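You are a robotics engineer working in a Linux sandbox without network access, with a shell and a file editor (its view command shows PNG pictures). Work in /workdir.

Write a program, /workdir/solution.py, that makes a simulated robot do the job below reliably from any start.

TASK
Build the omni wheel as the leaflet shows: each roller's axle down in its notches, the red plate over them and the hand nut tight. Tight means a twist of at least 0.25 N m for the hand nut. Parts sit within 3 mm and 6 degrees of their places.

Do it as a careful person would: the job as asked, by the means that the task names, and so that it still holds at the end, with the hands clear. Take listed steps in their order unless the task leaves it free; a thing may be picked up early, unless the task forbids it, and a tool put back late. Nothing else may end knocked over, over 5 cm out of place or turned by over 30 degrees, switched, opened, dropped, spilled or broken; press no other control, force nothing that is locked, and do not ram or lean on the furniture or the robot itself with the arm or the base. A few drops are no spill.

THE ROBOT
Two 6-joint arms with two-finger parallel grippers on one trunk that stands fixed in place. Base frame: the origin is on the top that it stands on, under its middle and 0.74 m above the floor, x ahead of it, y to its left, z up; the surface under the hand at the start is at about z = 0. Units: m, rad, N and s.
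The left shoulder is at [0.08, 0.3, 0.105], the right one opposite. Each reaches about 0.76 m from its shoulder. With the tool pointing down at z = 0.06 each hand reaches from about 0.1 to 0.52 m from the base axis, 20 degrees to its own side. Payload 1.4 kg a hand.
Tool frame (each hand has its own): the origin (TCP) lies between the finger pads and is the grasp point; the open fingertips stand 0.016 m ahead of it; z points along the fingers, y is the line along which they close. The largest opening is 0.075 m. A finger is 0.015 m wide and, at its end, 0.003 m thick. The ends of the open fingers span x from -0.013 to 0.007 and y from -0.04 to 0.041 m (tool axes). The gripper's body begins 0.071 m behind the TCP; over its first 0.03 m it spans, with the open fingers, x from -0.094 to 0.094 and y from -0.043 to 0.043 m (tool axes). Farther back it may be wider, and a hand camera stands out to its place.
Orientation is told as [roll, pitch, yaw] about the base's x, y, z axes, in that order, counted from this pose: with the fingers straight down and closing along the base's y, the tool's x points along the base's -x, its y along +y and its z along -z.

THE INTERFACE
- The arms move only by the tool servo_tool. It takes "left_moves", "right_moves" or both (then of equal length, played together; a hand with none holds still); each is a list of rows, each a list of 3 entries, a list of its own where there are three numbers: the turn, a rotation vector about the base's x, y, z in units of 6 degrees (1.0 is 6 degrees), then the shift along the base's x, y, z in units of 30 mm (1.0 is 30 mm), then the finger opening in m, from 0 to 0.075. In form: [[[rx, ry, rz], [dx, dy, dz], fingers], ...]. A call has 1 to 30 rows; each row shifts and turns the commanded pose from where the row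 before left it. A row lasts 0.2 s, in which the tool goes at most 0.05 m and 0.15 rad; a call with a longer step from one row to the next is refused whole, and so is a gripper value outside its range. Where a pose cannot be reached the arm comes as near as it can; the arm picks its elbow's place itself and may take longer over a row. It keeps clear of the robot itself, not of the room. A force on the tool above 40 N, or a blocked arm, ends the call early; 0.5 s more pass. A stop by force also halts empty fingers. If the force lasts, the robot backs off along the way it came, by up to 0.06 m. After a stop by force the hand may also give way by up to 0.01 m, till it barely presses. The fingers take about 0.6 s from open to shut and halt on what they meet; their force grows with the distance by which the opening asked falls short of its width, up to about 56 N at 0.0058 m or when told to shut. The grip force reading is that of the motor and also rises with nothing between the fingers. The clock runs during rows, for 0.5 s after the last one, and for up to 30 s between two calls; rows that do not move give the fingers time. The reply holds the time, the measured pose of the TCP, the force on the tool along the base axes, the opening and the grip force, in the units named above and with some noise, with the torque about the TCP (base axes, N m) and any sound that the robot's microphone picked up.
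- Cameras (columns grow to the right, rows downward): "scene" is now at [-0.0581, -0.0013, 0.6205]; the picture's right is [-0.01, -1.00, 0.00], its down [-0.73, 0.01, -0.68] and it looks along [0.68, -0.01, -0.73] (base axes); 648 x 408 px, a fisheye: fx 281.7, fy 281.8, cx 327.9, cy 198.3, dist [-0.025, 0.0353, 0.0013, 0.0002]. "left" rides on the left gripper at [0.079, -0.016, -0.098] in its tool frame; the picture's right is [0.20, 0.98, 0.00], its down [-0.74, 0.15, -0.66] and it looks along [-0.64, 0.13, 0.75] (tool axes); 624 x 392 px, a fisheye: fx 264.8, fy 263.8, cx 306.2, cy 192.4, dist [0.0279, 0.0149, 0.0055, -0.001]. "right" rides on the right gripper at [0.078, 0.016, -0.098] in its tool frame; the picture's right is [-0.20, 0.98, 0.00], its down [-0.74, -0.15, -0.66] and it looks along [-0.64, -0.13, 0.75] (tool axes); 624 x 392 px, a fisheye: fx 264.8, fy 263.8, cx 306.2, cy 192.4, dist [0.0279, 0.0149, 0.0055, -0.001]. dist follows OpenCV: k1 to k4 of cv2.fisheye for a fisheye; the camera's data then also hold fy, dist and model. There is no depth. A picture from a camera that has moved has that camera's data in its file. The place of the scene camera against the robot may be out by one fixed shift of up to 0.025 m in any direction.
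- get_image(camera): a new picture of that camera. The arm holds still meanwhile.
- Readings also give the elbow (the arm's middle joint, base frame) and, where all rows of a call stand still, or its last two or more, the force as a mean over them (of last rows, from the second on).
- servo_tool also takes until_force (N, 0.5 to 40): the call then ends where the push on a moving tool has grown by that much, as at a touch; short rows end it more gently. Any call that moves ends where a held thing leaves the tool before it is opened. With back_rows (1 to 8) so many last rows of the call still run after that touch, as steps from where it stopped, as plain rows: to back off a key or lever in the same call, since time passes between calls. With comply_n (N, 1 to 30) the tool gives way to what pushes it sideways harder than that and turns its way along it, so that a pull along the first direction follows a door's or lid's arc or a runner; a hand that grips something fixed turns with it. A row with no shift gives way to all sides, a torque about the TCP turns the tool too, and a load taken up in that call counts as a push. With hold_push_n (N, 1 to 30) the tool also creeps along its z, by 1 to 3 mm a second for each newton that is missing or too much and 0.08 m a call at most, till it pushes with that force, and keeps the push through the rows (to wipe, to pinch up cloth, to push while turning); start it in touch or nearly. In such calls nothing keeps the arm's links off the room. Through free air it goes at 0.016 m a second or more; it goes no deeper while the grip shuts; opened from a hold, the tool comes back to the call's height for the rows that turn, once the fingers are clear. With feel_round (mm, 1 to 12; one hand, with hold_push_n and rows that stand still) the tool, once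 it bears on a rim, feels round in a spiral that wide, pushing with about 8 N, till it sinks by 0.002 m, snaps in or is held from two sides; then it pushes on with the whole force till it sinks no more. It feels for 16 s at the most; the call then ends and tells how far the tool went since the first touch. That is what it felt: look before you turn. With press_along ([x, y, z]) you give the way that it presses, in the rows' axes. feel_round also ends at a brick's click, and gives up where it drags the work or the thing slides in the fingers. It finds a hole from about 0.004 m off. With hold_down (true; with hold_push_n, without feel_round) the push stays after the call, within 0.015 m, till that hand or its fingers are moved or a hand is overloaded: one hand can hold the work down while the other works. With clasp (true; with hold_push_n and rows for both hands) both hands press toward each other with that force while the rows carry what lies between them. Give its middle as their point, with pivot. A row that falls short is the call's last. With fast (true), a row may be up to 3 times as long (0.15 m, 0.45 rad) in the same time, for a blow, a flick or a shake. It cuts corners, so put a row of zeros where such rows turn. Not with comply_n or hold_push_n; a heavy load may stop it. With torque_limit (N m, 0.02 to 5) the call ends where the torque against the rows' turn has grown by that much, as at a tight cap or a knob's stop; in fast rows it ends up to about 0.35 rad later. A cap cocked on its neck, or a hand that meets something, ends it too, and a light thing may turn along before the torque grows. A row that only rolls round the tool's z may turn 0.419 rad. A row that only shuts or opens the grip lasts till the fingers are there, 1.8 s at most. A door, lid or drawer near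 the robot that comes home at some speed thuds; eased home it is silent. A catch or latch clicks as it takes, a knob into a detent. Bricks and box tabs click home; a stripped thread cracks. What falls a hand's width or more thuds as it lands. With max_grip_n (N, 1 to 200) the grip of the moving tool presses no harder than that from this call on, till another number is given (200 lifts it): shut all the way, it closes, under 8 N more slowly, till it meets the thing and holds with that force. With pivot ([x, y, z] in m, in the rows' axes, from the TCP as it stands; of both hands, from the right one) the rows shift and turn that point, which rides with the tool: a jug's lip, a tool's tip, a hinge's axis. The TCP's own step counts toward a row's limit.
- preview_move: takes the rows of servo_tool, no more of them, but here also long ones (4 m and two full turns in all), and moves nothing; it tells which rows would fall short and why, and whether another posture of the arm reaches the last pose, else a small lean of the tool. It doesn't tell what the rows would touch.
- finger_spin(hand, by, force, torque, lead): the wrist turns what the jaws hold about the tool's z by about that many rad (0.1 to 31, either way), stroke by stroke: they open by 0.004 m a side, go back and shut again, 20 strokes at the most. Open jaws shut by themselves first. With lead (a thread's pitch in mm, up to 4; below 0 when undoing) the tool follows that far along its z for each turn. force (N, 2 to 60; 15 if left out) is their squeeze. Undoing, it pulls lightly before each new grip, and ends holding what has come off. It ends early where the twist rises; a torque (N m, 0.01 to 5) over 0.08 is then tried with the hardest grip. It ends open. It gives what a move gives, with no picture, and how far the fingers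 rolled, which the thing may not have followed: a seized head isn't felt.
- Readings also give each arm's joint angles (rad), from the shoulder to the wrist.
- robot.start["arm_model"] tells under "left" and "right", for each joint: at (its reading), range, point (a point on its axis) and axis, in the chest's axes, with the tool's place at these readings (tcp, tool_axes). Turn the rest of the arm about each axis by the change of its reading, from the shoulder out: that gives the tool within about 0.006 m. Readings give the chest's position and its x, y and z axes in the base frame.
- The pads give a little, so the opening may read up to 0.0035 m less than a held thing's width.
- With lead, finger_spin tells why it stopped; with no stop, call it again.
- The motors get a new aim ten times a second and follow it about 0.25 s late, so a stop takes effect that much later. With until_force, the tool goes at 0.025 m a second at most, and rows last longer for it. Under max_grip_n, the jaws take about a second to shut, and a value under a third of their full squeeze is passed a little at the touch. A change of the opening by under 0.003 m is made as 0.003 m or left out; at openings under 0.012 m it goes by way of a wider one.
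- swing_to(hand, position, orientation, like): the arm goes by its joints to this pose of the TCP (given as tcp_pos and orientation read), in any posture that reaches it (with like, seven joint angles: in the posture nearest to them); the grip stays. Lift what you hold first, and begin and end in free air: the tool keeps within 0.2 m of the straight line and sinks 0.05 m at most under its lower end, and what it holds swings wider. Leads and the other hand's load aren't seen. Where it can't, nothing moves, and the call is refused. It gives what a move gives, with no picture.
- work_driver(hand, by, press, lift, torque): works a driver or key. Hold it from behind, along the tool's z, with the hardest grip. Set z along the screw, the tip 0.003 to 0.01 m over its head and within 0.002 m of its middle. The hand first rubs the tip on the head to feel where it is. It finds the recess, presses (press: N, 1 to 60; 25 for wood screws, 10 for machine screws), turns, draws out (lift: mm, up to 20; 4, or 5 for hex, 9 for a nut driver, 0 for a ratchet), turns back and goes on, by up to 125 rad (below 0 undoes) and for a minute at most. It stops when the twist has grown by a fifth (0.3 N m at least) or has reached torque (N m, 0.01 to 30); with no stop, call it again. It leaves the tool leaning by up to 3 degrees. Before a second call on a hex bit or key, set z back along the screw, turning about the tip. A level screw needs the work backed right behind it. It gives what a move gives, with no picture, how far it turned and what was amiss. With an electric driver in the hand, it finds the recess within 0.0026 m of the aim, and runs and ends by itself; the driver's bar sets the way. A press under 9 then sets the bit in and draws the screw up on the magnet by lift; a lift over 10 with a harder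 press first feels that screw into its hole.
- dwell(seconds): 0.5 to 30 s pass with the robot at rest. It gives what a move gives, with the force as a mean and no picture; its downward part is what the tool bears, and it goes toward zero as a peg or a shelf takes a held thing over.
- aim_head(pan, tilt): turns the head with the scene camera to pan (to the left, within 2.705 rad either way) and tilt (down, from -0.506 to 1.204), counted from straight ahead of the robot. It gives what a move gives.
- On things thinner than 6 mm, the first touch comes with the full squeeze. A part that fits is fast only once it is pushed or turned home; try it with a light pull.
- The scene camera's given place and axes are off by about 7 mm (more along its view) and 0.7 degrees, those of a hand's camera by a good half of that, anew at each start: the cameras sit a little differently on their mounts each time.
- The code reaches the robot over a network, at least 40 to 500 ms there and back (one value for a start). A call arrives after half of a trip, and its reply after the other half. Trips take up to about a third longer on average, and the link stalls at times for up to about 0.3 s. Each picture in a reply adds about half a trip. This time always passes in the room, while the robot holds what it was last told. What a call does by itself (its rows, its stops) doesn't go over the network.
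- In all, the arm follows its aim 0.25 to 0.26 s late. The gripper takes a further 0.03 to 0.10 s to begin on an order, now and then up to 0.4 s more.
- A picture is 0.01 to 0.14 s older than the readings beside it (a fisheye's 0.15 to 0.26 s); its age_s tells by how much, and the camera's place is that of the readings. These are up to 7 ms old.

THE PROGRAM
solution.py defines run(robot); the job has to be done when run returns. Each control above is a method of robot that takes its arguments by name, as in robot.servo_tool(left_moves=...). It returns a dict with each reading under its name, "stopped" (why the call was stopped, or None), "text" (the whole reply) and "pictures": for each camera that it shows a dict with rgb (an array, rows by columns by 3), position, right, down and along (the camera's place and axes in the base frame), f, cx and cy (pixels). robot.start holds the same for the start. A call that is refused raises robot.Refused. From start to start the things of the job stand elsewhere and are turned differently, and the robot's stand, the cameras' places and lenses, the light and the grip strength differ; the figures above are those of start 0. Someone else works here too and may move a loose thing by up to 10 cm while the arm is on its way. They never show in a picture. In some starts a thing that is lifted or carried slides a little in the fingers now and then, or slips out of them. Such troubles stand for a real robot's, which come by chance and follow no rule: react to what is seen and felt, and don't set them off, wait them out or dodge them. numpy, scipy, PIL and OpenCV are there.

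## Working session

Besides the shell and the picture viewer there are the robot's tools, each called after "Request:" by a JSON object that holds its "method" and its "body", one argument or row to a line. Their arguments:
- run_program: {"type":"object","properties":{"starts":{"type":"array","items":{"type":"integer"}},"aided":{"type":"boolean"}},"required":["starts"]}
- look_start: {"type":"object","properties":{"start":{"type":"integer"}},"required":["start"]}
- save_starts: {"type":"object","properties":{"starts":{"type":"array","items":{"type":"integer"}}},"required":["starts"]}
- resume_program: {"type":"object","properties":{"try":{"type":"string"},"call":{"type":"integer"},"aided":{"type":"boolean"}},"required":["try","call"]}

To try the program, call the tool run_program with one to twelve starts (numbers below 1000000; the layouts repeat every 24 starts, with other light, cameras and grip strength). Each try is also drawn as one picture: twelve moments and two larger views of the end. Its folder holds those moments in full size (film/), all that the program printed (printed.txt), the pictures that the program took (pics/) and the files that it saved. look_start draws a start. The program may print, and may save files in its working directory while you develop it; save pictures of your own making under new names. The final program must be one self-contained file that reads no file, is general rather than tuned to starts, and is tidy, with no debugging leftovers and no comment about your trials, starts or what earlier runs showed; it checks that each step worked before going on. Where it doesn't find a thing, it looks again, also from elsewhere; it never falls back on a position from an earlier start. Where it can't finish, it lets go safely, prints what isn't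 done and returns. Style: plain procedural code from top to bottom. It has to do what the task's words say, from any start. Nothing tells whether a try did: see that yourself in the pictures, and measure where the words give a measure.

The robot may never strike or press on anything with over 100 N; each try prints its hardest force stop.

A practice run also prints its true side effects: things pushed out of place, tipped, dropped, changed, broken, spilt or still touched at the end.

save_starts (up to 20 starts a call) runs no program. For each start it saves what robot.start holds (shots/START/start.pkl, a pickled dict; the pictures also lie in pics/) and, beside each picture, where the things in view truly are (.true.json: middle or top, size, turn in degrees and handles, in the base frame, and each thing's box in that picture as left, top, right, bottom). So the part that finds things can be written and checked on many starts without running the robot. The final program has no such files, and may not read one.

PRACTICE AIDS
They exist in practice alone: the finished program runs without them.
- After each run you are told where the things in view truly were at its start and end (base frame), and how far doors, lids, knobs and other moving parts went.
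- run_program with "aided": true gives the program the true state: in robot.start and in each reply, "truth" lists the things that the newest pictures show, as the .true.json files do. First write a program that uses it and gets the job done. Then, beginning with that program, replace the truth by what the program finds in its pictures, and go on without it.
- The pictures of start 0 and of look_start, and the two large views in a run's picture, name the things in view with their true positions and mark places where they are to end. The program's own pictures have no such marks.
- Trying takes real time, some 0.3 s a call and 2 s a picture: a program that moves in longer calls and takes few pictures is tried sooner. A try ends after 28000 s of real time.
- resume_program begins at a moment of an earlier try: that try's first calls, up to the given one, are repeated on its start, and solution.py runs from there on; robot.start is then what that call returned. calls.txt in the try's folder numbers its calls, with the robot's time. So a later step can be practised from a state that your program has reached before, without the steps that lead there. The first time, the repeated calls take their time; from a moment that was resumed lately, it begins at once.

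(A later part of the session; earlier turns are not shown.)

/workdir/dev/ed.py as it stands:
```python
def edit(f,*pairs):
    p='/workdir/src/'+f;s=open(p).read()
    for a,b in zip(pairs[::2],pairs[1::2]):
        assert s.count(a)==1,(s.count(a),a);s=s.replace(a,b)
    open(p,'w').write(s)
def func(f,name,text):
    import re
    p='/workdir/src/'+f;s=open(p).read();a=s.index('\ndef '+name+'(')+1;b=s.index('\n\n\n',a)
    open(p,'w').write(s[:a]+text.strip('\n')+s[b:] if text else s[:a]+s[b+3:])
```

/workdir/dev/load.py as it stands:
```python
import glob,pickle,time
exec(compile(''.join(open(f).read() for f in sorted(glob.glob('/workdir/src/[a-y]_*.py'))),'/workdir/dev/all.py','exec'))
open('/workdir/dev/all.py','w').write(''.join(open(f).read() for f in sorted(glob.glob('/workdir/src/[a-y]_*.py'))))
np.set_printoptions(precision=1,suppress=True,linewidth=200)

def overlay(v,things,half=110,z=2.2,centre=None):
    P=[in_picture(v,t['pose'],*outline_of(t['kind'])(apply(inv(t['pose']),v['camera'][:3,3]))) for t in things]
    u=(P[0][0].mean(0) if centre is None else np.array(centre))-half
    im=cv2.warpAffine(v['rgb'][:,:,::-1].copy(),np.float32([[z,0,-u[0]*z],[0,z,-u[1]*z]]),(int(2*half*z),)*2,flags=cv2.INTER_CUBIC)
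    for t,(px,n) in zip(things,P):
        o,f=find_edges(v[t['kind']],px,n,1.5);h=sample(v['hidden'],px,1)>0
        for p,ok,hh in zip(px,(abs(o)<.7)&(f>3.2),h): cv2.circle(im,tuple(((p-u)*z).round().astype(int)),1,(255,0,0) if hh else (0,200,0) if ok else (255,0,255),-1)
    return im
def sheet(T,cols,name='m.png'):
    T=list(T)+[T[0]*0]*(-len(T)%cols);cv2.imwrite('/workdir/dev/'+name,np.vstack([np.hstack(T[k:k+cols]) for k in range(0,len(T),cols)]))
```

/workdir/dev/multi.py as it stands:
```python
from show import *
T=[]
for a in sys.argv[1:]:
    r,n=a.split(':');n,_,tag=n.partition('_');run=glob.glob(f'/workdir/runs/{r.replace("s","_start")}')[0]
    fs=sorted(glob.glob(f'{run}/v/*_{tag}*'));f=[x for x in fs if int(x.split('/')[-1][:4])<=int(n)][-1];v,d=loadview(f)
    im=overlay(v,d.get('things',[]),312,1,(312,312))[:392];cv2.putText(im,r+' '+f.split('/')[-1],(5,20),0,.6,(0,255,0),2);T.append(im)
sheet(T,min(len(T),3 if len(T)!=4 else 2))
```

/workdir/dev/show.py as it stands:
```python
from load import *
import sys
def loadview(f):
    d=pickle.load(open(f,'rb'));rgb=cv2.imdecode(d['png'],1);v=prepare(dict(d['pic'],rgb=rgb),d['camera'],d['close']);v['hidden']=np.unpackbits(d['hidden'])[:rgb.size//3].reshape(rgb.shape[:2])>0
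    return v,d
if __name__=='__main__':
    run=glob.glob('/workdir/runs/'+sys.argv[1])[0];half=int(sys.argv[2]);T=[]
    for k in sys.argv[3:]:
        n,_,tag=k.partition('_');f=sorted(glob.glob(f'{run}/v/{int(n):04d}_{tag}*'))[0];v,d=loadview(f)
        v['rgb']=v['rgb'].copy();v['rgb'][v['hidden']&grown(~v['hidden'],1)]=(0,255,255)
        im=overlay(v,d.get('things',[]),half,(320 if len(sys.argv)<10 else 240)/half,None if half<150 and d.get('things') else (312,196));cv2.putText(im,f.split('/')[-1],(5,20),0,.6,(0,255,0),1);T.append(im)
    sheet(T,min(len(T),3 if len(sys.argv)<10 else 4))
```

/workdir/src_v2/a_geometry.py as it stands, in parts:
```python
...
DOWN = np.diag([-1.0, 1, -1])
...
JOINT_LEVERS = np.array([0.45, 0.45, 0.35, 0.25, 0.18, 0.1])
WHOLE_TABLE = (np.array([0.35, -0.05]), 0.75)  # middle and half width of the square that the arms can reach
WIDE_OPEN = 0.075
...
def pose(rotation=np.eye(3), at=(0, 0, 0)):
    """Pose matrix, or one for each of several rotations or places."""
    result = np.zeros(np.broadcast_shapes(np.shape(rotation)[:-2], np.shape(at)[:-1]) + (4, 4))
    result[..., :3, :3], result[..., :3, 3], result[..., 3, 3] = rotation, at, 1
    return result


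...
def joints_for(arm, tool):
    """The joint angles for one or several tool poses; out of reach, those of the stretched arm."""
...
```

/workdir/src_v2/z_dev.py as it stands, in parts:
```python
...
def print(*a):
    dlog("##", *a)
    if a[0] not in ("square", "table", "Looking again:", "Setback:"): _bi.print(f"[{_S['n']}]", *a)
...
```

```bash
cd /workdir/dev; python - <<'E'
from ed import *
edit('a_geometry.py','WHOLE_TABLE = (','READY_JOINTS = np.array([0, 0.44, -0.25, -0.19, 0, 0])  # the tool points down, straight ahead of the arm\nWHOLE_TABLE = (')
E
python - <<'E'
from load import *
print(joints_for({'base':np.array([.06,-.3,0])},pose(DOWN,[.4,-.3,.12]))*100)
E
./L 022_start7 1 12 'lag\|  > ' 250; ./L 022_start7 318 356 'lag' 230
```

```text
[  0.   43.9 -26.4 -17.5  -0.    0. ]
[3] ## table [22. 27. 34. 52.] [0.5 0.3 0.3 1. ] [0.7 0.7 0. ]
[4] survey h0.79[ 311. -252.] p0.97[ 458. -584.] r0.99[199. -31.] r0.99[114. -81.] r0.99[ 284. -125.] r0.97[ 257. -394.] r0.97[ 492. -309.] r0.95[ 606. -539.] r0.95[ 558. -438.]
[6] mount left 1.0 [-4.7 1.2 2.6 0.2 0.3 0.1]
[8] mount right 0.96 [-7.5 -1.2 7.2 -0.7 0.1 0.2]
[9] survey h0.79[ 311. -252.] p0.97[ 458. -584.] r1.00[ 284. -125.] r1.00[ 257. -394.] r0.99[199. -31.] r0.99[ 492. -309.] r0.96[114. -81.] r0.94[ 558. -438.] r0.89[ 607. -539.]

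[318] survey w0.92[ 318. -251.] n0.47[ 150. -256.] n0.56[ 17. -525.] n0.56[ -98. -421.] n0.54[-136. -593.] n0.53[-101. -617.] n0.50[-128. -528.] n0.49[-256. -456.] n0.50[-212. 647.] n0.45[-193. 497.] n0.45[-207. 404.] n0.45[-49. 5
[319] > servo l 4 [ 0. -0. 0.1] t 580.2 [-64.8 516.8 89.7] F [-0.2, -0.9, -0.2] Tz -0.02 w 0.0751 
[321] > servo r 23 [398.7 122. -0. ] t 587.0 [ 340.3 -396.4 96. ] F [-2.8, 0.6, -0.7] Tz -0.01 w 0.0748 
[323] survey w0.92[ 318. -251.] n0.70[ 151. -256.] n0.55[-240. 449.] n0.48[-48. 521.] n0.46[-208. 644.] n0.46[-211. 402.] n0.44[-135. 347.] n0.43[-181. 498.] n0.43[ -5. 480.] n0.56[ 17. -525.] n0.56[ -98. -421.] n0.54[-136. -593.]
[323] grasp right nut [-100.9 -617.4 3.9 -0.8 12.2 43.6] 0.3 [-120. 0. 0.]
[324] > servo r 25 [-431.4 -220. -23.8] t 595.5 [ -87.7 -615.8 75.1] F [0.0, -0.8, 0.5] Tz 0.01 w 0.0499 
[325] missing nut [-100.9 -617.4 3.9 -0.8 12.2 43.6]
[325] ## Setback: the nut is not where it was last seen
[326] > servo r 8 [ 6.7 1.7 36.8] t 598.8 [ -83.6 -613.1 107.7] F [-0.1, 1.1, -0.6] Tz 0.01 w 0.0499 
[327] survey w0.92[ 318. -251.] n0.65[ 151. -256.] n0.55[-240. 449.] n0.48[-48. 521.] n0.46[-208. 644.] n0.46[-211. 402.] n0.44[-135. 347.] n0.43[-181. 498.] n0.43[ -5. 480.] n0.56[ 17. -525.] n0.56[ -98. -421.] n0.54[-136. -593.]
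[328] > servo l 4 [-0. -0. 0.1] t 601.8 [-64.9 517. 89.9] F [-0.4, -1.0, 0.0] Tz 0.02 w 0.0751 
[329] > servo r 30 [421.2 395.1 13.6] t 608.7 [ 339.2 -217.5 124.3] F [2.2, -0.2, 0.9] Tz 0.01 w 0.0748 
[330] > servo r 6 [-29.4 4.5 -27.8] t 610.6 [ 308.6 -214.1 97.9] F [0.0, 0.3, 1.0] Tz 0.01 w 0.0748 
[331] learn wheel fit 0.86 seen 0.85 sur 16 miss [ 0.2 -0.5 0.7 -1.3 0.7 -0.1] err [ 0. -0.4 1.2 -2.2 -1.9 0.6] at [ 317.8 -250.3 -0.1 -0. 0. 0.9] 
[332] > servo r 30 [-17. -69.2 11.7] t 617.7 [ 292.2 -284.4 109.1] F [0.8, 0.8, 2.4] Tz 0.11 w 0.0748 
[333] > servo r 11 [ 9.1 -22.2 -7.1] t 620.6 [ 301.5 -307.4 100.8] F [4.8, -3.4, 1.7] Tz 0.05 w 0.0748 
[334] missing wheel [ 317.7 -250.3 -0.3 -0.8 0.4 0.9]
[334] ## Looking again: the wheel is not where it was last seen
[335] > servo l 4 [-0. -0.1 0. ] t 622.6 [-65.2 517.4 90. ] F [0.8, 0.5, -0.2] Tz -0.03 w 0.0751 
[336] > servo r 23 [-358.8 -211. -5.4] t 628.0 [ -55.4 -516.4 94.3] F [1.0, -0.2, -0.2] Tz -0.01 w 0.0748 
[337] survey w0.86[ 318. -250.] n0.45[ 149. -256.] n0.55[-240. 449.] n0.48[-48. 521.] n0.46[-208. 644.] n0.46[-211. 402.] n0.44[-135. 347.] n0.43[-181. 498.] n0.43[ -5. 480.] n0.56[ 17. -525.] n0.56[ -98. -421.] n0.54[-136. -593.]
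[338] > servo l 4 [ 0. -0.1 0. ] t 630.8 [-65.2 517.3 89.9] F [-0.3, -0.3, 0.6] Tz 0.01 w 0.0751 
[339] > servo r 26 [398.5 237.2 3.7] t 636.8 [ 340.9 -281.6 98.8] F [-0.1, -0.2, -1.1] Tz 0.05 w 0.0748 
[340] learn wheel fit 0.88 seen 0.84 sur 10 miss [ 0.5 -0.1 0.4 1.3 0.3 -0.2] err [ 0.4 -0.1 1. -2.4 -2.6 0.6] at [ 318.2 -250.1 -0.2 0. 0. 1.2] 
[341] > servo r 30 [-66. 50.8 -1.8] t 643.9 [ 275. -227.8 96.3] F [2.3, 3.7, 2.1] Tz -0.05 w 0.0748 
[342] > servo r 8 [-4.5 9.5 -3.4] t 646.2 [ 270.1 -218.5 93.9] F [1.0, -0.3, -0.2] Tz 0.02 w 0.0748 
[343] learn wheel fit 0.70 seen 0.94 sur 5 miss [ 0.3 3.2 1.9 -0.8 1.3 0.8] err [ 0.7 -1.1 1.3 -2.4 -2.8 -1.1] at [ 317.3 -250.4 -0.2 0. 0. 0.5] 
[343] nut 0.32 [-0. -0.1 35.2 0.1 -0. 29.2] ([0.15, -0.256, 0.009], 84.0, 0) ([0.31, -0.254, 0.026], 136.0, 0)
[343] MARK nut 717
[343] room 0 230.0
[344] survey w0.70[ 317. -250.] n0.55[-240. 449.] n0.48[-48. 521.] n0.46[-208. 644.] n0.46[-211. 402.] n0.44[-135. 347.] n0.43[-181. 498.] n0.43[ -5. 480.] n0.56[ 17. -525.] n0.56[ -98. -421.] n0.54[-136. -593.] n0.50[-128. -528.]
[345] > servo l 4 [ 0. -0.1 0. ] t 649.9 [-65.5 517.1 90. ] F [0.4, 1.1, 0.9] Tz 0.03 w 0.0751 
[347] > servo r 30 [-102.8 -299.3 35.1] t 658.3 [ 167.6 -518.7 129.3] F [0.0, 1.1, -0.1] Tz 0.05 w 0.0748 
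[348] > servo r 22 [-226.2 3.5 -35.9] t 663.4 [ -57.6 -515.5 94.2] F [0.7, -0.1, 0.7] Tz 0.0 w 0.0748 
[350] survey w0.70[ 317. -250.] n0.66[-118. -701.] n0.64[-158. -374.] n0.53[-108. -619.] n0.50[-223. -503.] n0.48[-143. -594.] n0.41[ -93. -430.] n0.57[-262. 451.] n0.50[-49. 519.] n0.48[-234. 438.] n0.48[-175. 497.] n0.46[-209. 4
[350] grasp right nut [-118.2 -701. 33.3 4.7 -27.7 56.2] 2.9 [180. 0. -38.]
[351] > servo r 11 [ -57.7 -179. 11.7] t 669.3 [-117.2 -692.4 107.1] F [4.2, 5.9, -2.3] Tz -0.01 w 0.0499 
[352] missing nut [-118.2 -701. 33.3 4.7 -27.7 56.2]
[352] ## Setback: the nut is not where it was last seen
[353] survey w0.70[ 317. -250.] n0.64[-158. -374.] n0.53[-108. -619.] n0.50[-223. -503.] n0.48[-143. -594.] n0.41[ -93. -430.] n0.57[-262. 451.] n0.50[-49. 519.] n0.48[-234. 438.] n0.48[-175. 497.] n0.46[-209. 403.] n0.43[-175. 37
[354] > servo l 4 [ 0. -0.1 0. ] t 673.8 [-65.4 516.9 89.9] F [0.7, 0.2, 0.3] Tz 0.0 w 0.0751 
[355] > servo r 30 [451.4 401.1 -2.8] t 680.5 [ 335.9 -293.9 100.4] F [-1.5, -1.1, -0.9] Tz 0.07 w 0.0748 
[356] > servo r 3 [-2.2 6.7 -0.5] t 681.8 [ 333.4 -286.7 100. ] F [-0.2, -0.5, -1.2] Tz 0.0 w 0.0748 
```

```bash
cd /workdir/dev; python multi.py 022s7:4_s 022s7:322_s 022s7:334 022s7:401
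```

```text
(no output)
```

View /workdir/dev/m.png

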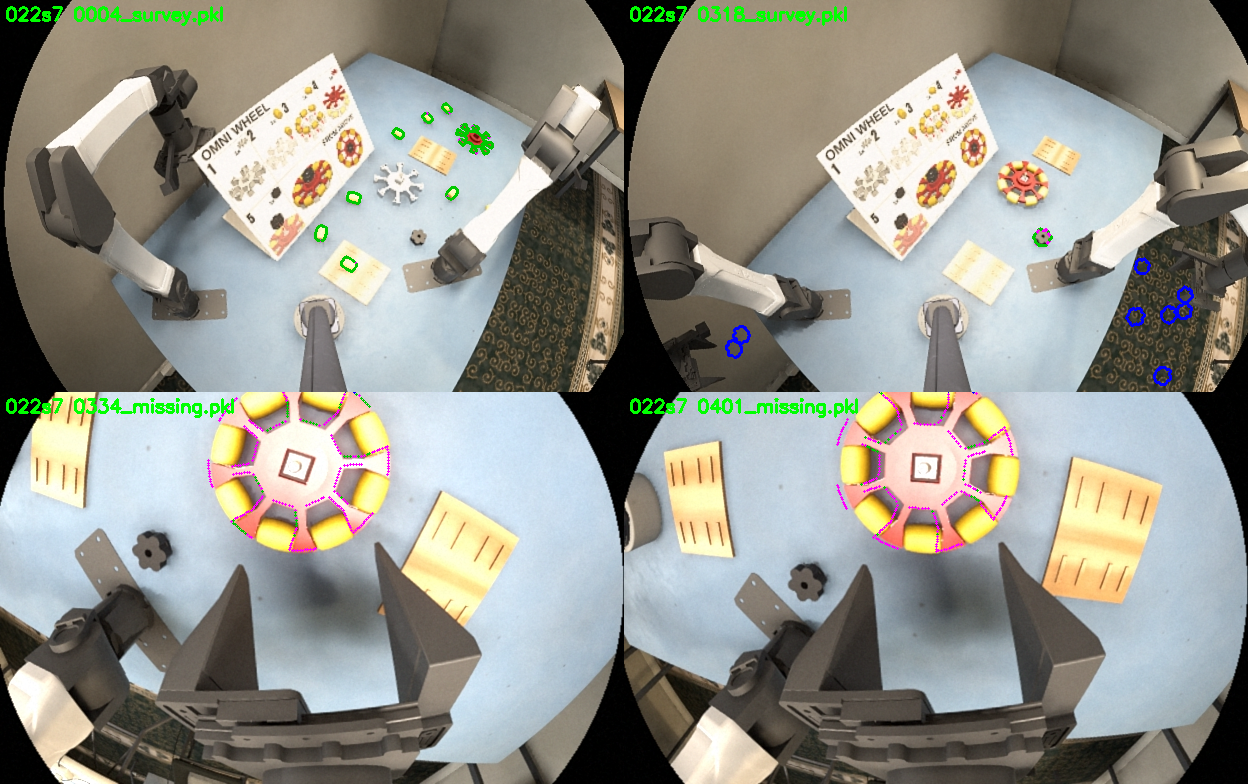

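```bash
cd /workdir/dev; ./L 022_start22 306 480 'lag\|  > ' 165 | grep -v 'learn hub\|room' | head -90
```

```text
[306] held plate fit 0.71/0.00 seen 0.75 [-8.8 0.4 25.2] axis [ 32.1 -1.7 -47.4] was [-1.1 -0.9 25.3] at [ 103.9 -468.7 47.9] ([0.107, -0.457, 0.055], -9.0, 33)
[306] put right [ 260. -520. 0. 0. 0. 0.] 1.0
[309] down [ 263.5 -519.8 -0.9 0.5 -1. -0. ]
[313] survey h1.00[ 258. -135.] n0.75[360. 43.] p0.98[ 263. -516.] n0.42[-93. 287.]
[313] grasp right plate [ 262.7 -515.8 -0.3 -0.1 0. -1. ] 0.1 [-150. 0. 0.]
[315] learn plate fit 0.80 seen 0.88 sur 17148 miss [ 1.9 -2.8 -0.1 -0.4 0.4 0. ] err [-0.7 -0.6 0.6 -0.8 5.4 -1. ] at [ 264.8 -518. -0. -0.2 0.2 -1.7] ([0.262, -0.5
[317] learn plate fit 0.83 seen 0.86 sur 0 miss [ 0.2 0.2 -0.2 -0.1 0.1 -0. ] err [-0.8 -0.6 0.6 -0.9 5.5 -0.9] at [ 265. -517.9 -0. -0.2 0.2 -1.7] ([0.262, -0.513, 
[322] held plate fit 0.95/1.00 seen 0.76 [-4.3 -0.1 28.9] axis [ 0.7 0. -57.3] was [-2.9 -1.2 28.5] at [ 263.8 -516.1 46.7] ([0.261, -0.511, 0.056], -46.0, 1)
[323] ## Setback: the right arm was stopped: stopped in row 16 (right hand): the held thing left the tool; the commanded pose is now the measured one
[325] survey h1.00[ 258. -135.] n0.75[360. 43.] n0.42[-93. 287.] p0.96[ 332. -277.]
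[328] seats [1 1 1 1 1 1 1 1] 0:0.97/0.4 3:1.00/0.2 4:0.97/0.7 5:0.98/0.3 6:0.99/0.6 7:0.94/0.3
[331] seats [1 1 1 1 1 1 1 1] 0:0.94/0.2 1:0.97/0.6 2:0.97/0.8 3:0.99/0.3 4:1.00/0.7
[331] MARK plate 672
[332] survey h1.00[ 258. -132.] n0.43[ 41. -213.] n0.75[360. 43.] n0.42[-93. 287.] p0.96[ 332. -277.]
[332] grasp right plate [ 331.8 -277. -0.3 0.7 2.7 30.8] 0.2 [75. 0. 0.]
[334] learn plate fit 0.77 seen 0.88 sur 21441 miss [-3.6 5.2 5. 2.8 4.5 -0.1] err [-1. -1. 0.2 0.2 5.5 0.2] at [ 327. -274.1 4.6 1.5 4.6 30.1] ([0.327, -0.273, 0.01
[334] grasp right plate [ 327. -274.2 4.8 1.5 4.7 30.1] 0.1 [75. 0. 0.]
[336] learn plate fit 0.78 seen 0.90 sur 3 miss [-0.9 0.2 0.2 0.1 0.1 -0. ] err [-1. -1.2 0.3 -0. 5.4 0.3] at [ 326.6 -274.2 4.6 1.5 4.6 30.2] ([0.327, -0.273, 0.015
[338] learn plate fit 0.86 seen 0.85 sur 0 miss [ 0.3 0.1 -0.2 0.1 -0.1 0. ] err [-1. -1.1 0.6 -0.2 5.4 0.3] at [ 326.4 -274.1 4.6 1.6 4.5 30.2] ([0.327, -0.273, 0.0
[342] ## Setback: the right arm was stopped: stopped in row 10 (right hand): the held thing left the tool; the commanded pose is now the measured one
[345] survey h1.00[ 258. -132.] n0.75[360. 43.] p0.97[ 333. -277.] n0.42[-93. 287.]
[348] seats [1 1 1 1 1 1 1 1] 0:0.93/0.9 1:0.97/0.3 2:0.91/1.0 3:1.00/0.4 4:0.99/0.6
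[351] seats [1 1 1 1 1 1 1 1] 3:0.96/0.3 4:0.99/0.5 5:1.00/0.1 6:0.98/0.5 7:1.00/0.3
[351] MARK plate 709
[352] survey h1.00[ 259. -134.] n0.75[360. 43.] n0.41[-93. 287.] p0.87[ 333. -276.]
[352] grasp right plate [ 332.7 -276.5 -0.1 0.3 1.6 34.3] 0.1 [-120. 0. 0.]
[354] learn plate fit 0.82 seen 0.92 sur 59017 miss [-3.9 3.3 4.4 2.1 4.6 -0.1] err [-0.5 -1.2 -0.3 0.2 4.9 -0.4] at [ 328.3 -276.1 4. 0.5 4.8 32.6] ([0.327, -0.273,
[354] grasp right plate [ 328.3 -276. 4.2 0.6 4.8 32.6] 0.1 [-120. 0. 0.]
[356] learn plate fit 0.82 seen 0.95 sur 8 miss [-0.7 1.4 0.4 0.1 -0. 0.2] err [-0.4 -1.4 -0.2 -0.1 4.8 -0.8] at [ 328. -276. 4.1 0.5 4.6 32.5] ([0.327, -0.273, 0.01
[358] learn plate fit 0.81 seen 0.88 sur 2 miss [ 0.7 0. -0.1 -0.2 -0.2 0. ] err [-0.4 -1.4 0.2 -0.3 5. -0.9] at [ 327.8 -275.6 4.1 0.6 4.5 32.3] ([0.327, -0.273, 0.
[363] held plate fit 0.82/1.00 seen 0.81 [-1.7 -0.1 28.7] axis [ -0. 0.2 -57.3] was [-1.1 0.2 28.2] at [ 327.3 -275.7 47.7] ([0.328, -0.273, 0.058], 33.0, 6)
[365] seats [1 1 1 1 1 1 1 1] 4:1.00/0.4
[365] ## square hub [0.3 0. ]
[365] ## square plate [3.3 1.8]
[366] ## Setback: the right arm was stopped: stopped in row 6 (right hand): the held thing left the tool; the commanded pose is now the measured one
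[368] survey h0.99[ 260. -133.] n0.75[360. 43.] p0.45[ 298. -203.] n0.41[-93. 287.]
[371] seats [1 1 1 1 1 0 0 1] 0:1.00/0.3 3:0.99/0.1 4:0.93/0.5 5:- 6:- 7:0.68/0.5
[374] seats [1 1 1 1 1 0 0 1] 0:0.98/0.5 1:0.99/0.6 2:0.99/0.7 3:1.00/0.3 4:0.95/0.9
[374] MARK roller 6 757
[375] survey h0.98[ 259. -132.] p0.78[ 298. -204.] r0.41[ 286. -170.] n0.75[360. 43.] n0.41[-93. 287.]
[381] survey h0.98[ 259. -132.] n0.74[360. 43.] p0.41[ 298. -204.] r0.41[ 286. -170.] n0.41[-93. 287.]
[386] survey h0.98[ 259. -132.] n0.75[360. 43.] p0.42[ 298. -204.] r0.41[ 286. -170.] n0.41[-93. 287.]
[391] survey h0.98[ 259. -132.] n0.75[360. 43.] p0.42[ 299. -204.] r0.41[ 286. -170.] n0.41[-93. 287.]
[396] survey h0.98[ 259. -132.] n0.74[360. 43.] p0.45[ 298. -204.] r0.41[ 286. -170.] n0.41[-93. 287.]
[401] survey h0.98[ 259. -132.] n0.75[360. 43.] p0.45[ 298. -204.] r0.41[ 286. -170.] n0.41[-93. 287.]
[406] survey h0.98[ 259. -132.] n0.75[360. 43.] p0.45[ 298. -204.] r0.41[ 286. -170.] n0.41[-93. 287.]
[410] ## Setback: no loose roller is to be found within reach
[412] survey h0.98[ 259. -132.] n0.75[360. 43.] p0.43[ 298. -204.] r0.41[ 286. -170.] n0.41[-93. 287.]
[416] seats [1 1 1 1 1 1 0 1] 0:0.97/0.5 4:0.97/0.6 5:0.74/0.7 6:- 7:0.77/0.9
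[419] seats [1 1 1 1 1 1 0 1] 0:0.98/0.3 1:0.97/0.6 2:1.00/0.8 3:1.00/0.3 4:0.94/0.8
[419] MARK roller 7 855
[420] survey h1.00[ 259. -132.] r0.55[ 287. -161.] n0.75[360. 43.] p0.43[ 298. -204.] n0.41[-93. 287.]
[426] survey h1.00[ 259. -132.] n0.75[360. 43.] n0.44[-93. 287.] p0.43[ 299. -204.] r0.55[ 287. -161.]
[431] survey h1.00[ 259. -132.] n0.75[360. 43.] n0.43[-93. 288.] p0.41[ 298. -204.] r0.55[ 287. -161.]
[431] grasp right roller [ 286.7 -161.3 19.6 -3.7 2.8 6.9] 4.6 [-0. 0. 0.]
[433] learn roller fit 0.60 seen 0.91 sur 1304 miss [ 4.4 -5.8 -0.8 -0.2 -8.6 -0. ] err [-0.7 -0.9 -0.1 0.9 5.5 0.3] at [ 291. -157.3 12. 5.7 -5.3 94. ] ([0.299, -0.
[433] grasp right roller [ 291. -157.3 12. 5.7 -5.3 94. ] 7.9 [ -0. 0. -30.]
[435] learn roller fit 0.64 seen 1.00 sur 14304 miss [ 103.1 -143.7 -24.8 5.9 14.8 -0.8] err [-1.2 1.4 -0.4 0.5 9.7 -0.4] at [189.7 -8.3 11.3 -16.8 1.9 173.8] ([0.22
[435] grasp right roller [189.7 -8.3 11.3 -16.8 1.9 173.8] 0.6 [-0. 0. 0.]
[437] learn roller fit 0.78 seen 1.00 sur 141 miss [-58.3 72.4 -7.4 -1.8 -4.7 -0.1] err [-1.1 2.4 -0.4 0.2 8.7 -0.3] at [244.6 -80.6 11.7 3.5 -0.2 176.5] ([0.263, -0
[437] grasp right roller [244.6 -80.6 11.7 3.5 -0.2 176.5] 8.1 [180. -10. -20.]
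[440] learn roller fit 0.85 seen 1.00 sur 3 miss [-1.7 -2.7 3.8 -0.5 0.6 0.2] err [-0.8 2.1 0.1 0.9 9.4 -0.3] at [246.2 -86. 11.9 3.5 -0.2 177. ] ([0.263, -0.073, 0.
[440] grasp right roller [246.2 -86. 11.9 3.5 -0.2 177. ] 10.2 [-135. -10. 0.]
[442] learn roller fit 0.79 seen 1.00 sur 3 miss [-1.2 -1.4 1.4 -0.3 -4.5 -1.5] err [-0.4 2. 0.1 0.9 9.5 -0.6] at [245.9 -85.5 12. 4.7 -0.2 176.2] ([0.263, -0.073, 0
[444] learn roller fit 0.76 seen 1.00 sur 6 miss [-0.1 0.7 2.6 0.6 -2.9 0.4] err [ 0.1 1.8 -0.2 0.4 9.4 -0.9] at [245.1 -83.2 12.4 4.5 -0.4 176.3] ([0.263, -0.073, 0
[449] held roller fit 0.81/1.00 seen 0.90 [-0.8 0.1 14.1] axis [ 42.8 35.9 -12.4] was [-3.1 1.1 16.6] at [243. -83.4 62.1] ([0.262, -0.072, 0.06], 0.0, 17)
[449] put right [ 160. -20. 12. -0. -0. -120.] 0.9
[451] down [ 159.1 -19.2 11.4 0.1 0.6 -120.1]
[455] survey h1.00[ 259. -132.] n0.75[360. 43.] n0.43[-93. 288.] p0.41[ 298. -204.] r1.00[159. -19.]
[455] grasp right roller [ 159.1 -19.2 11.4 0.1 0.6 -120.1] 0.2 [180. 0. 0.]
[457] learn roller fit 0.99 seen 1.00 sur 3239 miss [-3.5 -5.3 3.6 0.1 -5.1 0. ] err [ 0.2 1.6 -0. 0.6 9.4 -1. ] at [ 157. -14.8 14. -2.5 -1.5 -119.7] ([0.18, 0.002,
[457] grasp right roller [ 157. -14.8 14. -2.5 -1.5 -119.7] 0.1 [180. 0. 0.]
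[459] learn roller fit 0.96 seen 1.00 sur 4 miss [ 1.9 -1.9 1.7 -0.2 -2.3 -0.4] err [ 0. 1.5 0.2 0.6 9.2 -0.9] at [ 157.3 -15.2 14.7 -3.3 -1.9 -119.8] ([0.18, 0.002,
[461] learn roller fit 0.99 seen 1.00 sur 3 miss [ 0.3 1.2 1.7 -2.6 -2.8 -0.6] err [ 0.5 1.4 0.1 0.5 9. -1. ] at [ 156.3 -15.6 15.4 -4. -2.3 -119.8] ([0.18, 0.002, 0
[466] held roller fit 0.82/1.00 seen 0.64 [-4.1 0.1 9.3] axis [57.2 0.7 -2.8] was [-4.4 -1.2 9.9] at [156.6 -13.8 62.5] ([0.177, 0.005, 0.058], 59.0, 6)
[468] held roller fit 0.80/1.00 seen 0.63 [-3.6 0.2 8.5] axis [57.2 -0. -3.7] was [-4.1 0.1 9.3] at [ 306. -176. 63.] ([0.313, -0.166, 0.063], 43.0, 9)
[468] line 18.0 [15. 1.4 29.4] [-3.1 0.9 -1.1]
[472] ## Setback: the right arm fell short by 13 mm
[475] survey h1.00[ 255. -143.] n0.75[360. 43.] p0.80[ 289. -213.] r0.98[ 182. -117.] r0.84[202. -76.] n0.43[-93. 288.]
[478] missing hub [ 255.1 -143. 1. 0.4 -0. 45.2]
[478] ## Looking again: the hub is not where it was last seen
```

```bash
cd /workdir/dev; python multi.py 022s22:306_h 022s22:365 022s22:371 022s22:419 022s22:435 022s22:468; ./L 022_start22 296 306 'lag' 200;  ./L 022_start22 338 343 'lag' 200; ./L 022_start22 364 367 'lag' 200
```

```text
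[296] learn plate fit 0.84 seen 0.92 sur 19140 miss [-8.1 -8.3 -1. 0.3 1.9 -0. ] err [-0.5 -0.7 0.6 -0.8 5.1 -1.1] at [ 104.3 -469. -0.1 -0.1 1.5 41.1] ([0.106, -0.46, 0.009], -3.0, 0)
[296] grasp right plate [ 104.3 -469. -0.2 -0.1 1.5 41.1] 0.1 [-165. 0. 0.]
[297] > servo r 4 [ 1.2 -10.8 -1.1] t 558.4 [ 92.8 -452.8 75.3] F [-2.0, 3.0, -2.8] Tz 0.04 w 0.055 
[298] learn plate fit 0.85 seen 0.96 sur 2 miss [ 1. -0.7 0.2 0. -0.1 0.2] err [-0.5 -0.7 0.6 -0.8 5.1 -1. ] at [ 104.8 -468.8 -0.1 -0.1 1.4 41.3] ([0.106, -0.46, 0.009], -3.0, 0)
[299] > servo r 8 [ 0.8 -0.2 -27.8] t 562.0 [ 93.9 -455.5 49.3] F [-1.2, -0.7, 1.6] Tz 0.0 w 0.055 
[300] learn plate fit 0.82 seen 0.88 sur 1 miss [ 0.3 -0.2 -0.3 -0.1 0.2 0.1] err [-0.6 -0.6 0.5 -0.8 5.2 -1. ] at [ 105.3 -468.6 -0.1 -0.1 1.4 41.3] ([0.106, -0.46, 0.009], -3.0, 0)
[301] > servo r 11 [ 0.1 0. -22.5] t 566.1 [ 95. -456.2 26. ] F [-0.2, 0.5, 1.4] Tz 0.05 w 0.055 
[303] > servo r 2 [0. 0. 0.] t 568.4 [ 94.2 -455.8 25.9] F [0.5, -1.4, 0.1] Tz -0.03 w 0.041 
[304] > servo r 10 [ 1.1 -0.7 49.9] t 571.1 [ 96.1 -452.7 65. ] F [0.5, 2.8, -10.6] Tz -0.03 w 0.041 
[305] > servo r 5 [-1.3 -2.9 11. ] t 572.9 [ 95.9 -450.6 73.9] F [0.2, 2.1, -11.1] Tz -0.1 w 0.041 
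[306] held plate fit 0.71/0.00 seen 0.75 [-8.8 0.4 25.2] axis [ 32.1 -1.7 -47.4] was [-1.1 -0.9 25.3] at [ 103.9 -468.7 47.9] ([0.107, -0.457, 0.055], -9.0, 33)
[306] put right [ 260. -520. 0. 0. 0. 0.] 1.0

[338] learn plate fit 0.86 seen 0.85 sur 0 miss [ 0.3 0.1 -0.2 0.1 -0.1 0. ] err [-1. -1.1 0.6 -0.2 5.4 0.3] at [ 326.4 -274.1 4.6 1.6 4.5 30.2] ([0.327, -0.273, 0.015], 30.0, 5)
[339] > servo r 11 [ -0.8 0.3 -22.9] t 646.2 [ 332.8 -276. 36.2] F [-0.7, -0.9, 0.4] Tz -0.01 w 0.055 
[341] > servo r 2 [0. 0. 0.] t 647.9 [ 332.1 -275.3 35.7] F [-0.7, 0.2, 0.8] Tz 0.08 w 0.0413 
[342] > servo r 10 [ 2.3 0.8 49.5] t 651.0 [ 333.1 -275.7 84. ] F [-0.8, -0.2, 0.2] Tz 0.0 w 0.0 stopped in row 10 (right hand): the held thing left the tool; the commanded pose is now the measured on
[342] ## Setback: the right arm was stopped: stopped in row 10 (right hand): the held thing left the tool; the commanded pose is now the measured one
[343] > servo r 2 [0. 0. 0.] t 652.1 [ 333. -275.7 84. ] F [0.3, -1.1, 0.4] Tz 0.01 w 0.0141 

[364] > servo r 7 [-46.3 56.8 14.1] t 695.0 [ 283.6 -220.3 92.6] F [1.9, -1.1, -1.7] Tz -0.02 w 0.041 
[365] learn hub fit 0.99 seen 0.31 sur 35387 miss [ 2. -0.5 -0.7 0.1 -1.1 0. ] err [-0.5 -0.8 0.1 -0.2 4.9 -0.8] at [ 260.1 -132.9 -0.1 0. -0. 41.7] ([0.26, -0.13, 0.026], -93.0, 0)
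[365] seats [1 1 1 1 1 1 1 1] 4:1.00/0.4
[365] ## square hub [0.3 0. ]
[365] ## square plate [3.3 1.8]
[366] > servo r 20 [-17.7 85.4 6. ] t 697.7 [ 283.1 -188.3 114.4] F [0.2, -1.2, -0.5] Tz -0.1 w 0.0 stopped in row 6 (right hand): the held thing left the tool; the commanded pose is now the measured 
[366] ## Setback: the right arm was stopped: stopped in row 6 (right hand): the held thing left the tool; the commanded pose is now the measured one
[367] > servo r 2 [0. 0. 0.] t 699.0 [ 283.1 -188.7 114.3] F [-0.5, -0.4, 0.0] Tz 0.02 w 0.0141 
```

View /workdir/dev/m.png

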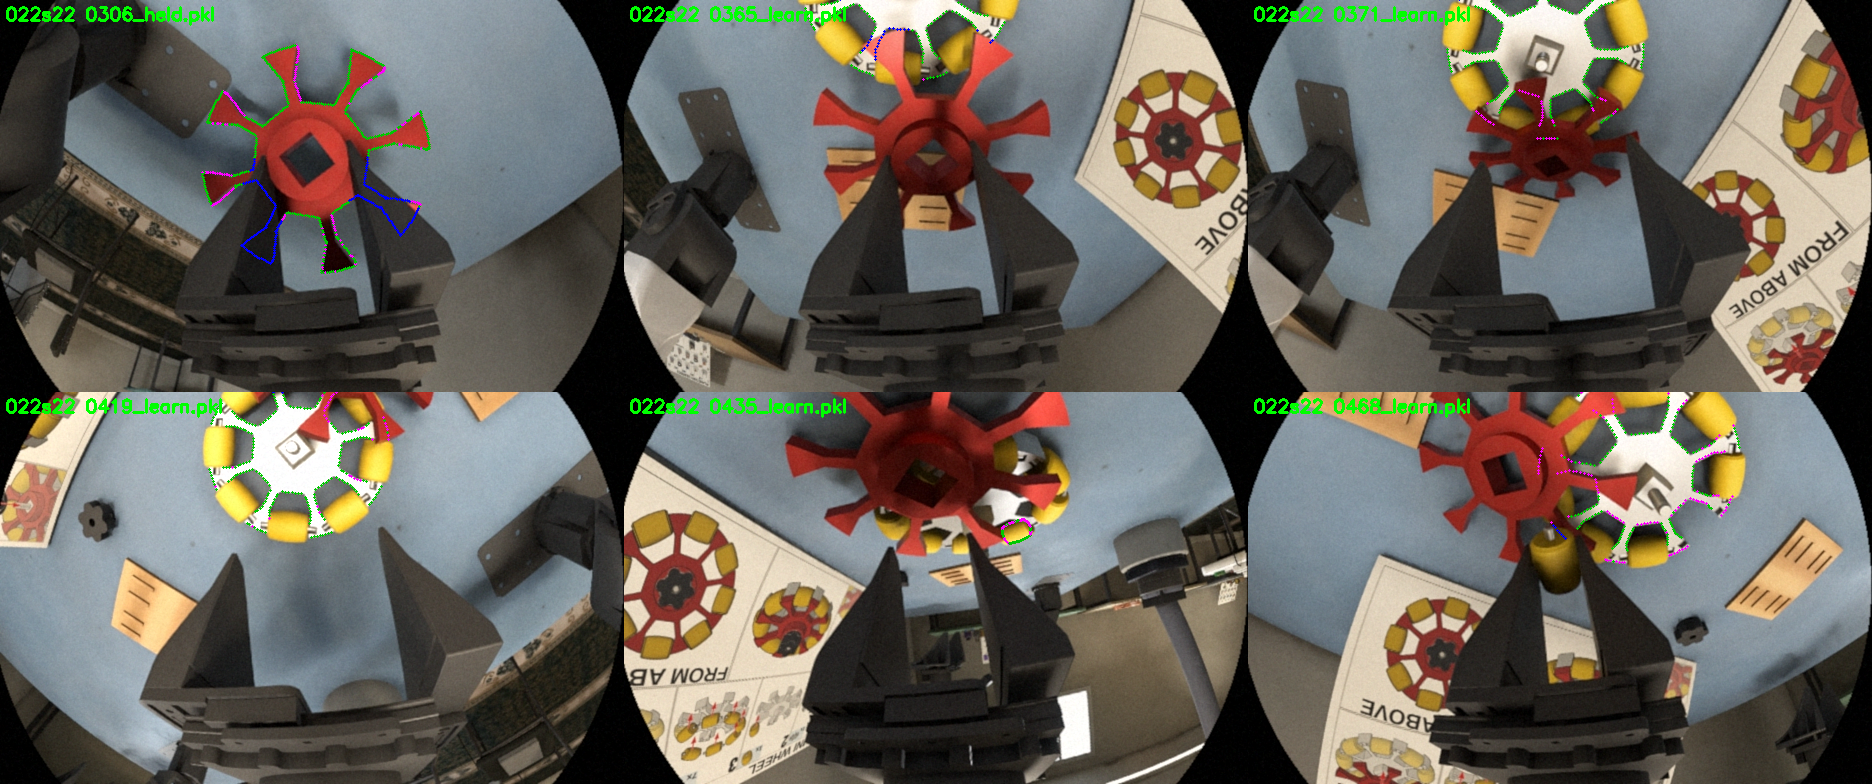

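```bash
cd /workdir/dev; ./L 022_start2 216 246 'lag' 175 | grep -v 'seats\|room\|servo l'; python multi.py 022s2:217_s 022s2:219 022s2:229_s 022s2:233_s 022s2:242_s 022s2:246_s
```

```text
[216] learn hub fit 1.00 seen 0.76 sur 3 miss [-0.8 4. -1.5 0.6 1.3 0.1] err [ 0.4 -0.4 0.3 4.6 0.4 3. ] at [ 251.9 -230.9 0. 0.1 0. 31.4] ([0.251, -0.228, 0.026], -13.0, 0)
[216] MARK plate 377
[217] survey h1.00[ 252. -231.] n0.72[273. 87.] n0.45[ 583. -279.] n0.41[ 592. -185.] p0.94[ 608. -236.]
[217] grasp right plate [ 607.9 -236.2 -4.2 0.7 0.5 41.9] 1.7 [-60. 0. -20.]
[218] > servo r 19 [343.9 67.9 -20.7] t 371.5 [ 598.2 -231.8 88.5] F [-13.1, -2.5, -3.4] Tz -0.03 w 0.0547 
[219] missing plate [ 607.9 -236.2 -4.2 0.7 0.5 41.9]
[219] ## Setback: the plate is not where it was last seen
[220] > servo r 1 [0. 0. 0.] t 373.5 [ 596. -232.1 85. ] F [-12.0, -1.7, -2.9] Tz -0.02 w 0.0547 
[221] survey h1.00[ 252. -231.] n0.73[273. 87.] n0.43[ 590. -183.] n0.41[ 682. -313.] p0.95[ 607. -236.]
[223] > servo r 16 [-303.5 6.1 18.1] t 380.9 [ 298.3 -225.2 99.5] F [2.3, -1.0, 2.1] Tz 0.02 w 0.0747 
[224] > servo r 4 [-5.9 0.2 -2. ] t 382.4 [ 287.3 -225.7 93.3] F [0.8, -0.8, -0.2] Tz 0.0 w 0.0747 
[225] learn hub fit 1.00 seen 0.72 sur 14 miss [ 1.2 3.4 -0. 0.1 -0.5 0.2] err [ 0.6 -0.5 -0.5 5.8 -0.1 3.1] at [ 251.7 -229.5 0.1 0.2 0. 31.8] ([0.251, -0.228, 0.026], -13.0,
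[226] > servo r 29 [-93.1 52. 3. ] t 389.3 [ 193.1 -171.8 96.4] F [1.7, 1.0, 0.5] Tz -0.05 w 0.0747 
[227] learn hub fit 1.00 seen 0.76 sur 3 miss [ 2.1 1.3 -0.1 0.7 -0.7 0.3] err [ 0.4 -0.2 -0.4 6. 0.2 3.1] at [ 251.7 -229.4 0.1 0.2 0. 31.9] ([0.251, -0.228, 0.026], -13.0, 0
[227] MARK plate 400
[228] survey h1.00[ 252. -229.] n0.72[273. 87.] n0.43[ 582. -278.] n0.42[ 594. -186.] p0.95[ 607. -236.]
[228] grasp right plate [ 606.7 -236. -3.4 0.8 0.3 42.1] 1.7 [ -0. 0. -20.]
[229] > servo r 24 [400.4 -73.8 -16.5] t 397.1 [ 586.9 -245.4 65.1] F [-4.1, 0.0, -2.6] Tz 0.03 w 0.0547 
[230] > servo r 4 [ 9. -1.2 16.2] t 398.9 [ 600.4 -248.2 57.1] F [-3.4, 0.3, -6.8] Tz -0.04 w 0.0547 stopped in row 4 (right hand): the force on the tool passed its limit at 4
[230] ## Setback: the right arm was stopped: stopped in row 4 (right hand): the force on the tool passed its limit at 40 N (the readings are from after the stop); the commande
[231] > servo r 1 [0. 0. 0.] t 399.7 [ 597.1 -247.8 58. ] F [-11.3, -1.3, -7.2] Tz -0.02 w 0.0547 stops so far: 1, the hardest at 40 N
[232] survey h1.00[ 252. -229.] n0.73[273. 87.] n0.46[ 590. -184.] p0.91[ 606. -236.]
[234] > servo r 19 [-320.5 58.5 39.9] t 407.8 [ 291.3 -187.4 133. ] F [4.4, 1.4, 3.7] Tz 0.03 w 0.0747 stops so far: 1, the hardest at 40 N
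[235] > servo r 5 [-14.7 -1.9 -35.1] t 409.5 [ 273.9 -190.6 94.9] F [0.0, -0.5, 1.1] Tz -0.01 w 0.0747 stops so far: 1, the hardest at 40 N
[236] learn hub fit 0.99 seen 0.73 sur 0 miss [-0.7 0.6 -0. 0.2 0.1 -0.2] err [ 0.5 -0.2 -0.5 6. 0. 3.3] at [ 251.7 -229.3 0.1 0.2 0. 31.9] ([0.251, -0.228, 0.026], -13.0, 0)
[237] > servo r 29 [ -24.4 -105. 2. ] t 416.5 [ 249.4 -295.7 95.9] F [1.8, 0.1, 1.6] Tz 0.03 w 0.0747 stops so far: 1, the hardest at 40 N
[238] learn hub fit 1.00 seen 0.76 sur 2 miss [-1.7 0.4 -0.5 0.2 1. -0.1] err [ 0.3 -0.5 -0.5 5.8 0.5 3.6] at [ 251.7 -229.3 0.1 0.2 0.1 31.9] ([0.251, -0.228, 0.026], -13.0, 
[238] MARK plate 420
[239] survey h1.00[ 252. -229.] n0.72[273. 87.] n0.44[ 583. -279.] n0.43[ 626. -194.] p0.95[ 608. -236.]
[239] grasp right plate [ 607.8 -236.2 -4.2 0.7 0.4 41.9] 1.7 [-60. 0. -20.]
[240] > servo r 19 [346. 64.9 -18.3] t 423.3 [ 593. -231. 74.6] F [-10.3, -1.3, -4.0] Tz 0.01 w 0.0547 stops so far: 1, the hardest at 40 N
[241] learn plate fit 0.90 seen 0.82 sur 92962 miss [ 22.8 -15.3 31. -3.1 -4.7 -0.1] err [ 0.7 -0.1 -0.4 6.2 0.7 3.7] at [ 633.4 -230.6 27.8 -0.9 -4.6 42.7] ([0.609, -0.238, 0
[241] grasp right plate [ 633.4 -230.6 27.8 -0.9 -4.6 42.7] 2.1 [-90. 0. -30.]
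[242] > servo r 10 [22.5 15.8 37.3] t 427.1 [ 610.5 -217.5 98.9] F [-19.4, -5.9, -10.0] Tz 0.03 w 0.0547 stops so far: 1, the hardest at 40 N
[243] > servo r 4 [ 7.5 2.9 16.6] t 428.1 [ 606.8 -218. 74. ] F [-8.5, -2.4, -8.1] Tz -0.03 w 0.0547 stopped in row 2 (right hand): the force on the tool passed its limit at 4
[243] ## Setback: the right arm was stopped: stopped in row 2 (right hand): the force on the tool passed its limit at 40 N (the readings are from after the stop); the commande
[244] > servo r 1 [0. 0. 0.] t 429.0 [ 609.8 -217.5 97.5] F [6.4, 1.3, 2.7] Tz 0.0 w 0.0547 stops so far: 2, the hardest at 40 N
[245] > servo r 1 [0. 0. 0.] t 429.9 [ 609.7 -217.5 97.4] F [5.6, 1.4, 2.3] Tz -0.03 w 0.0547 stops so far: 2, the hardest at 40 N
[246] survey h1.00[ 252. -229.] n0.72[273. 87.] n0.47[ 670. -138.] n0.43[ 593. -186.] p0.95[ 607. -236.] p0.90[ 633. -231.]
```

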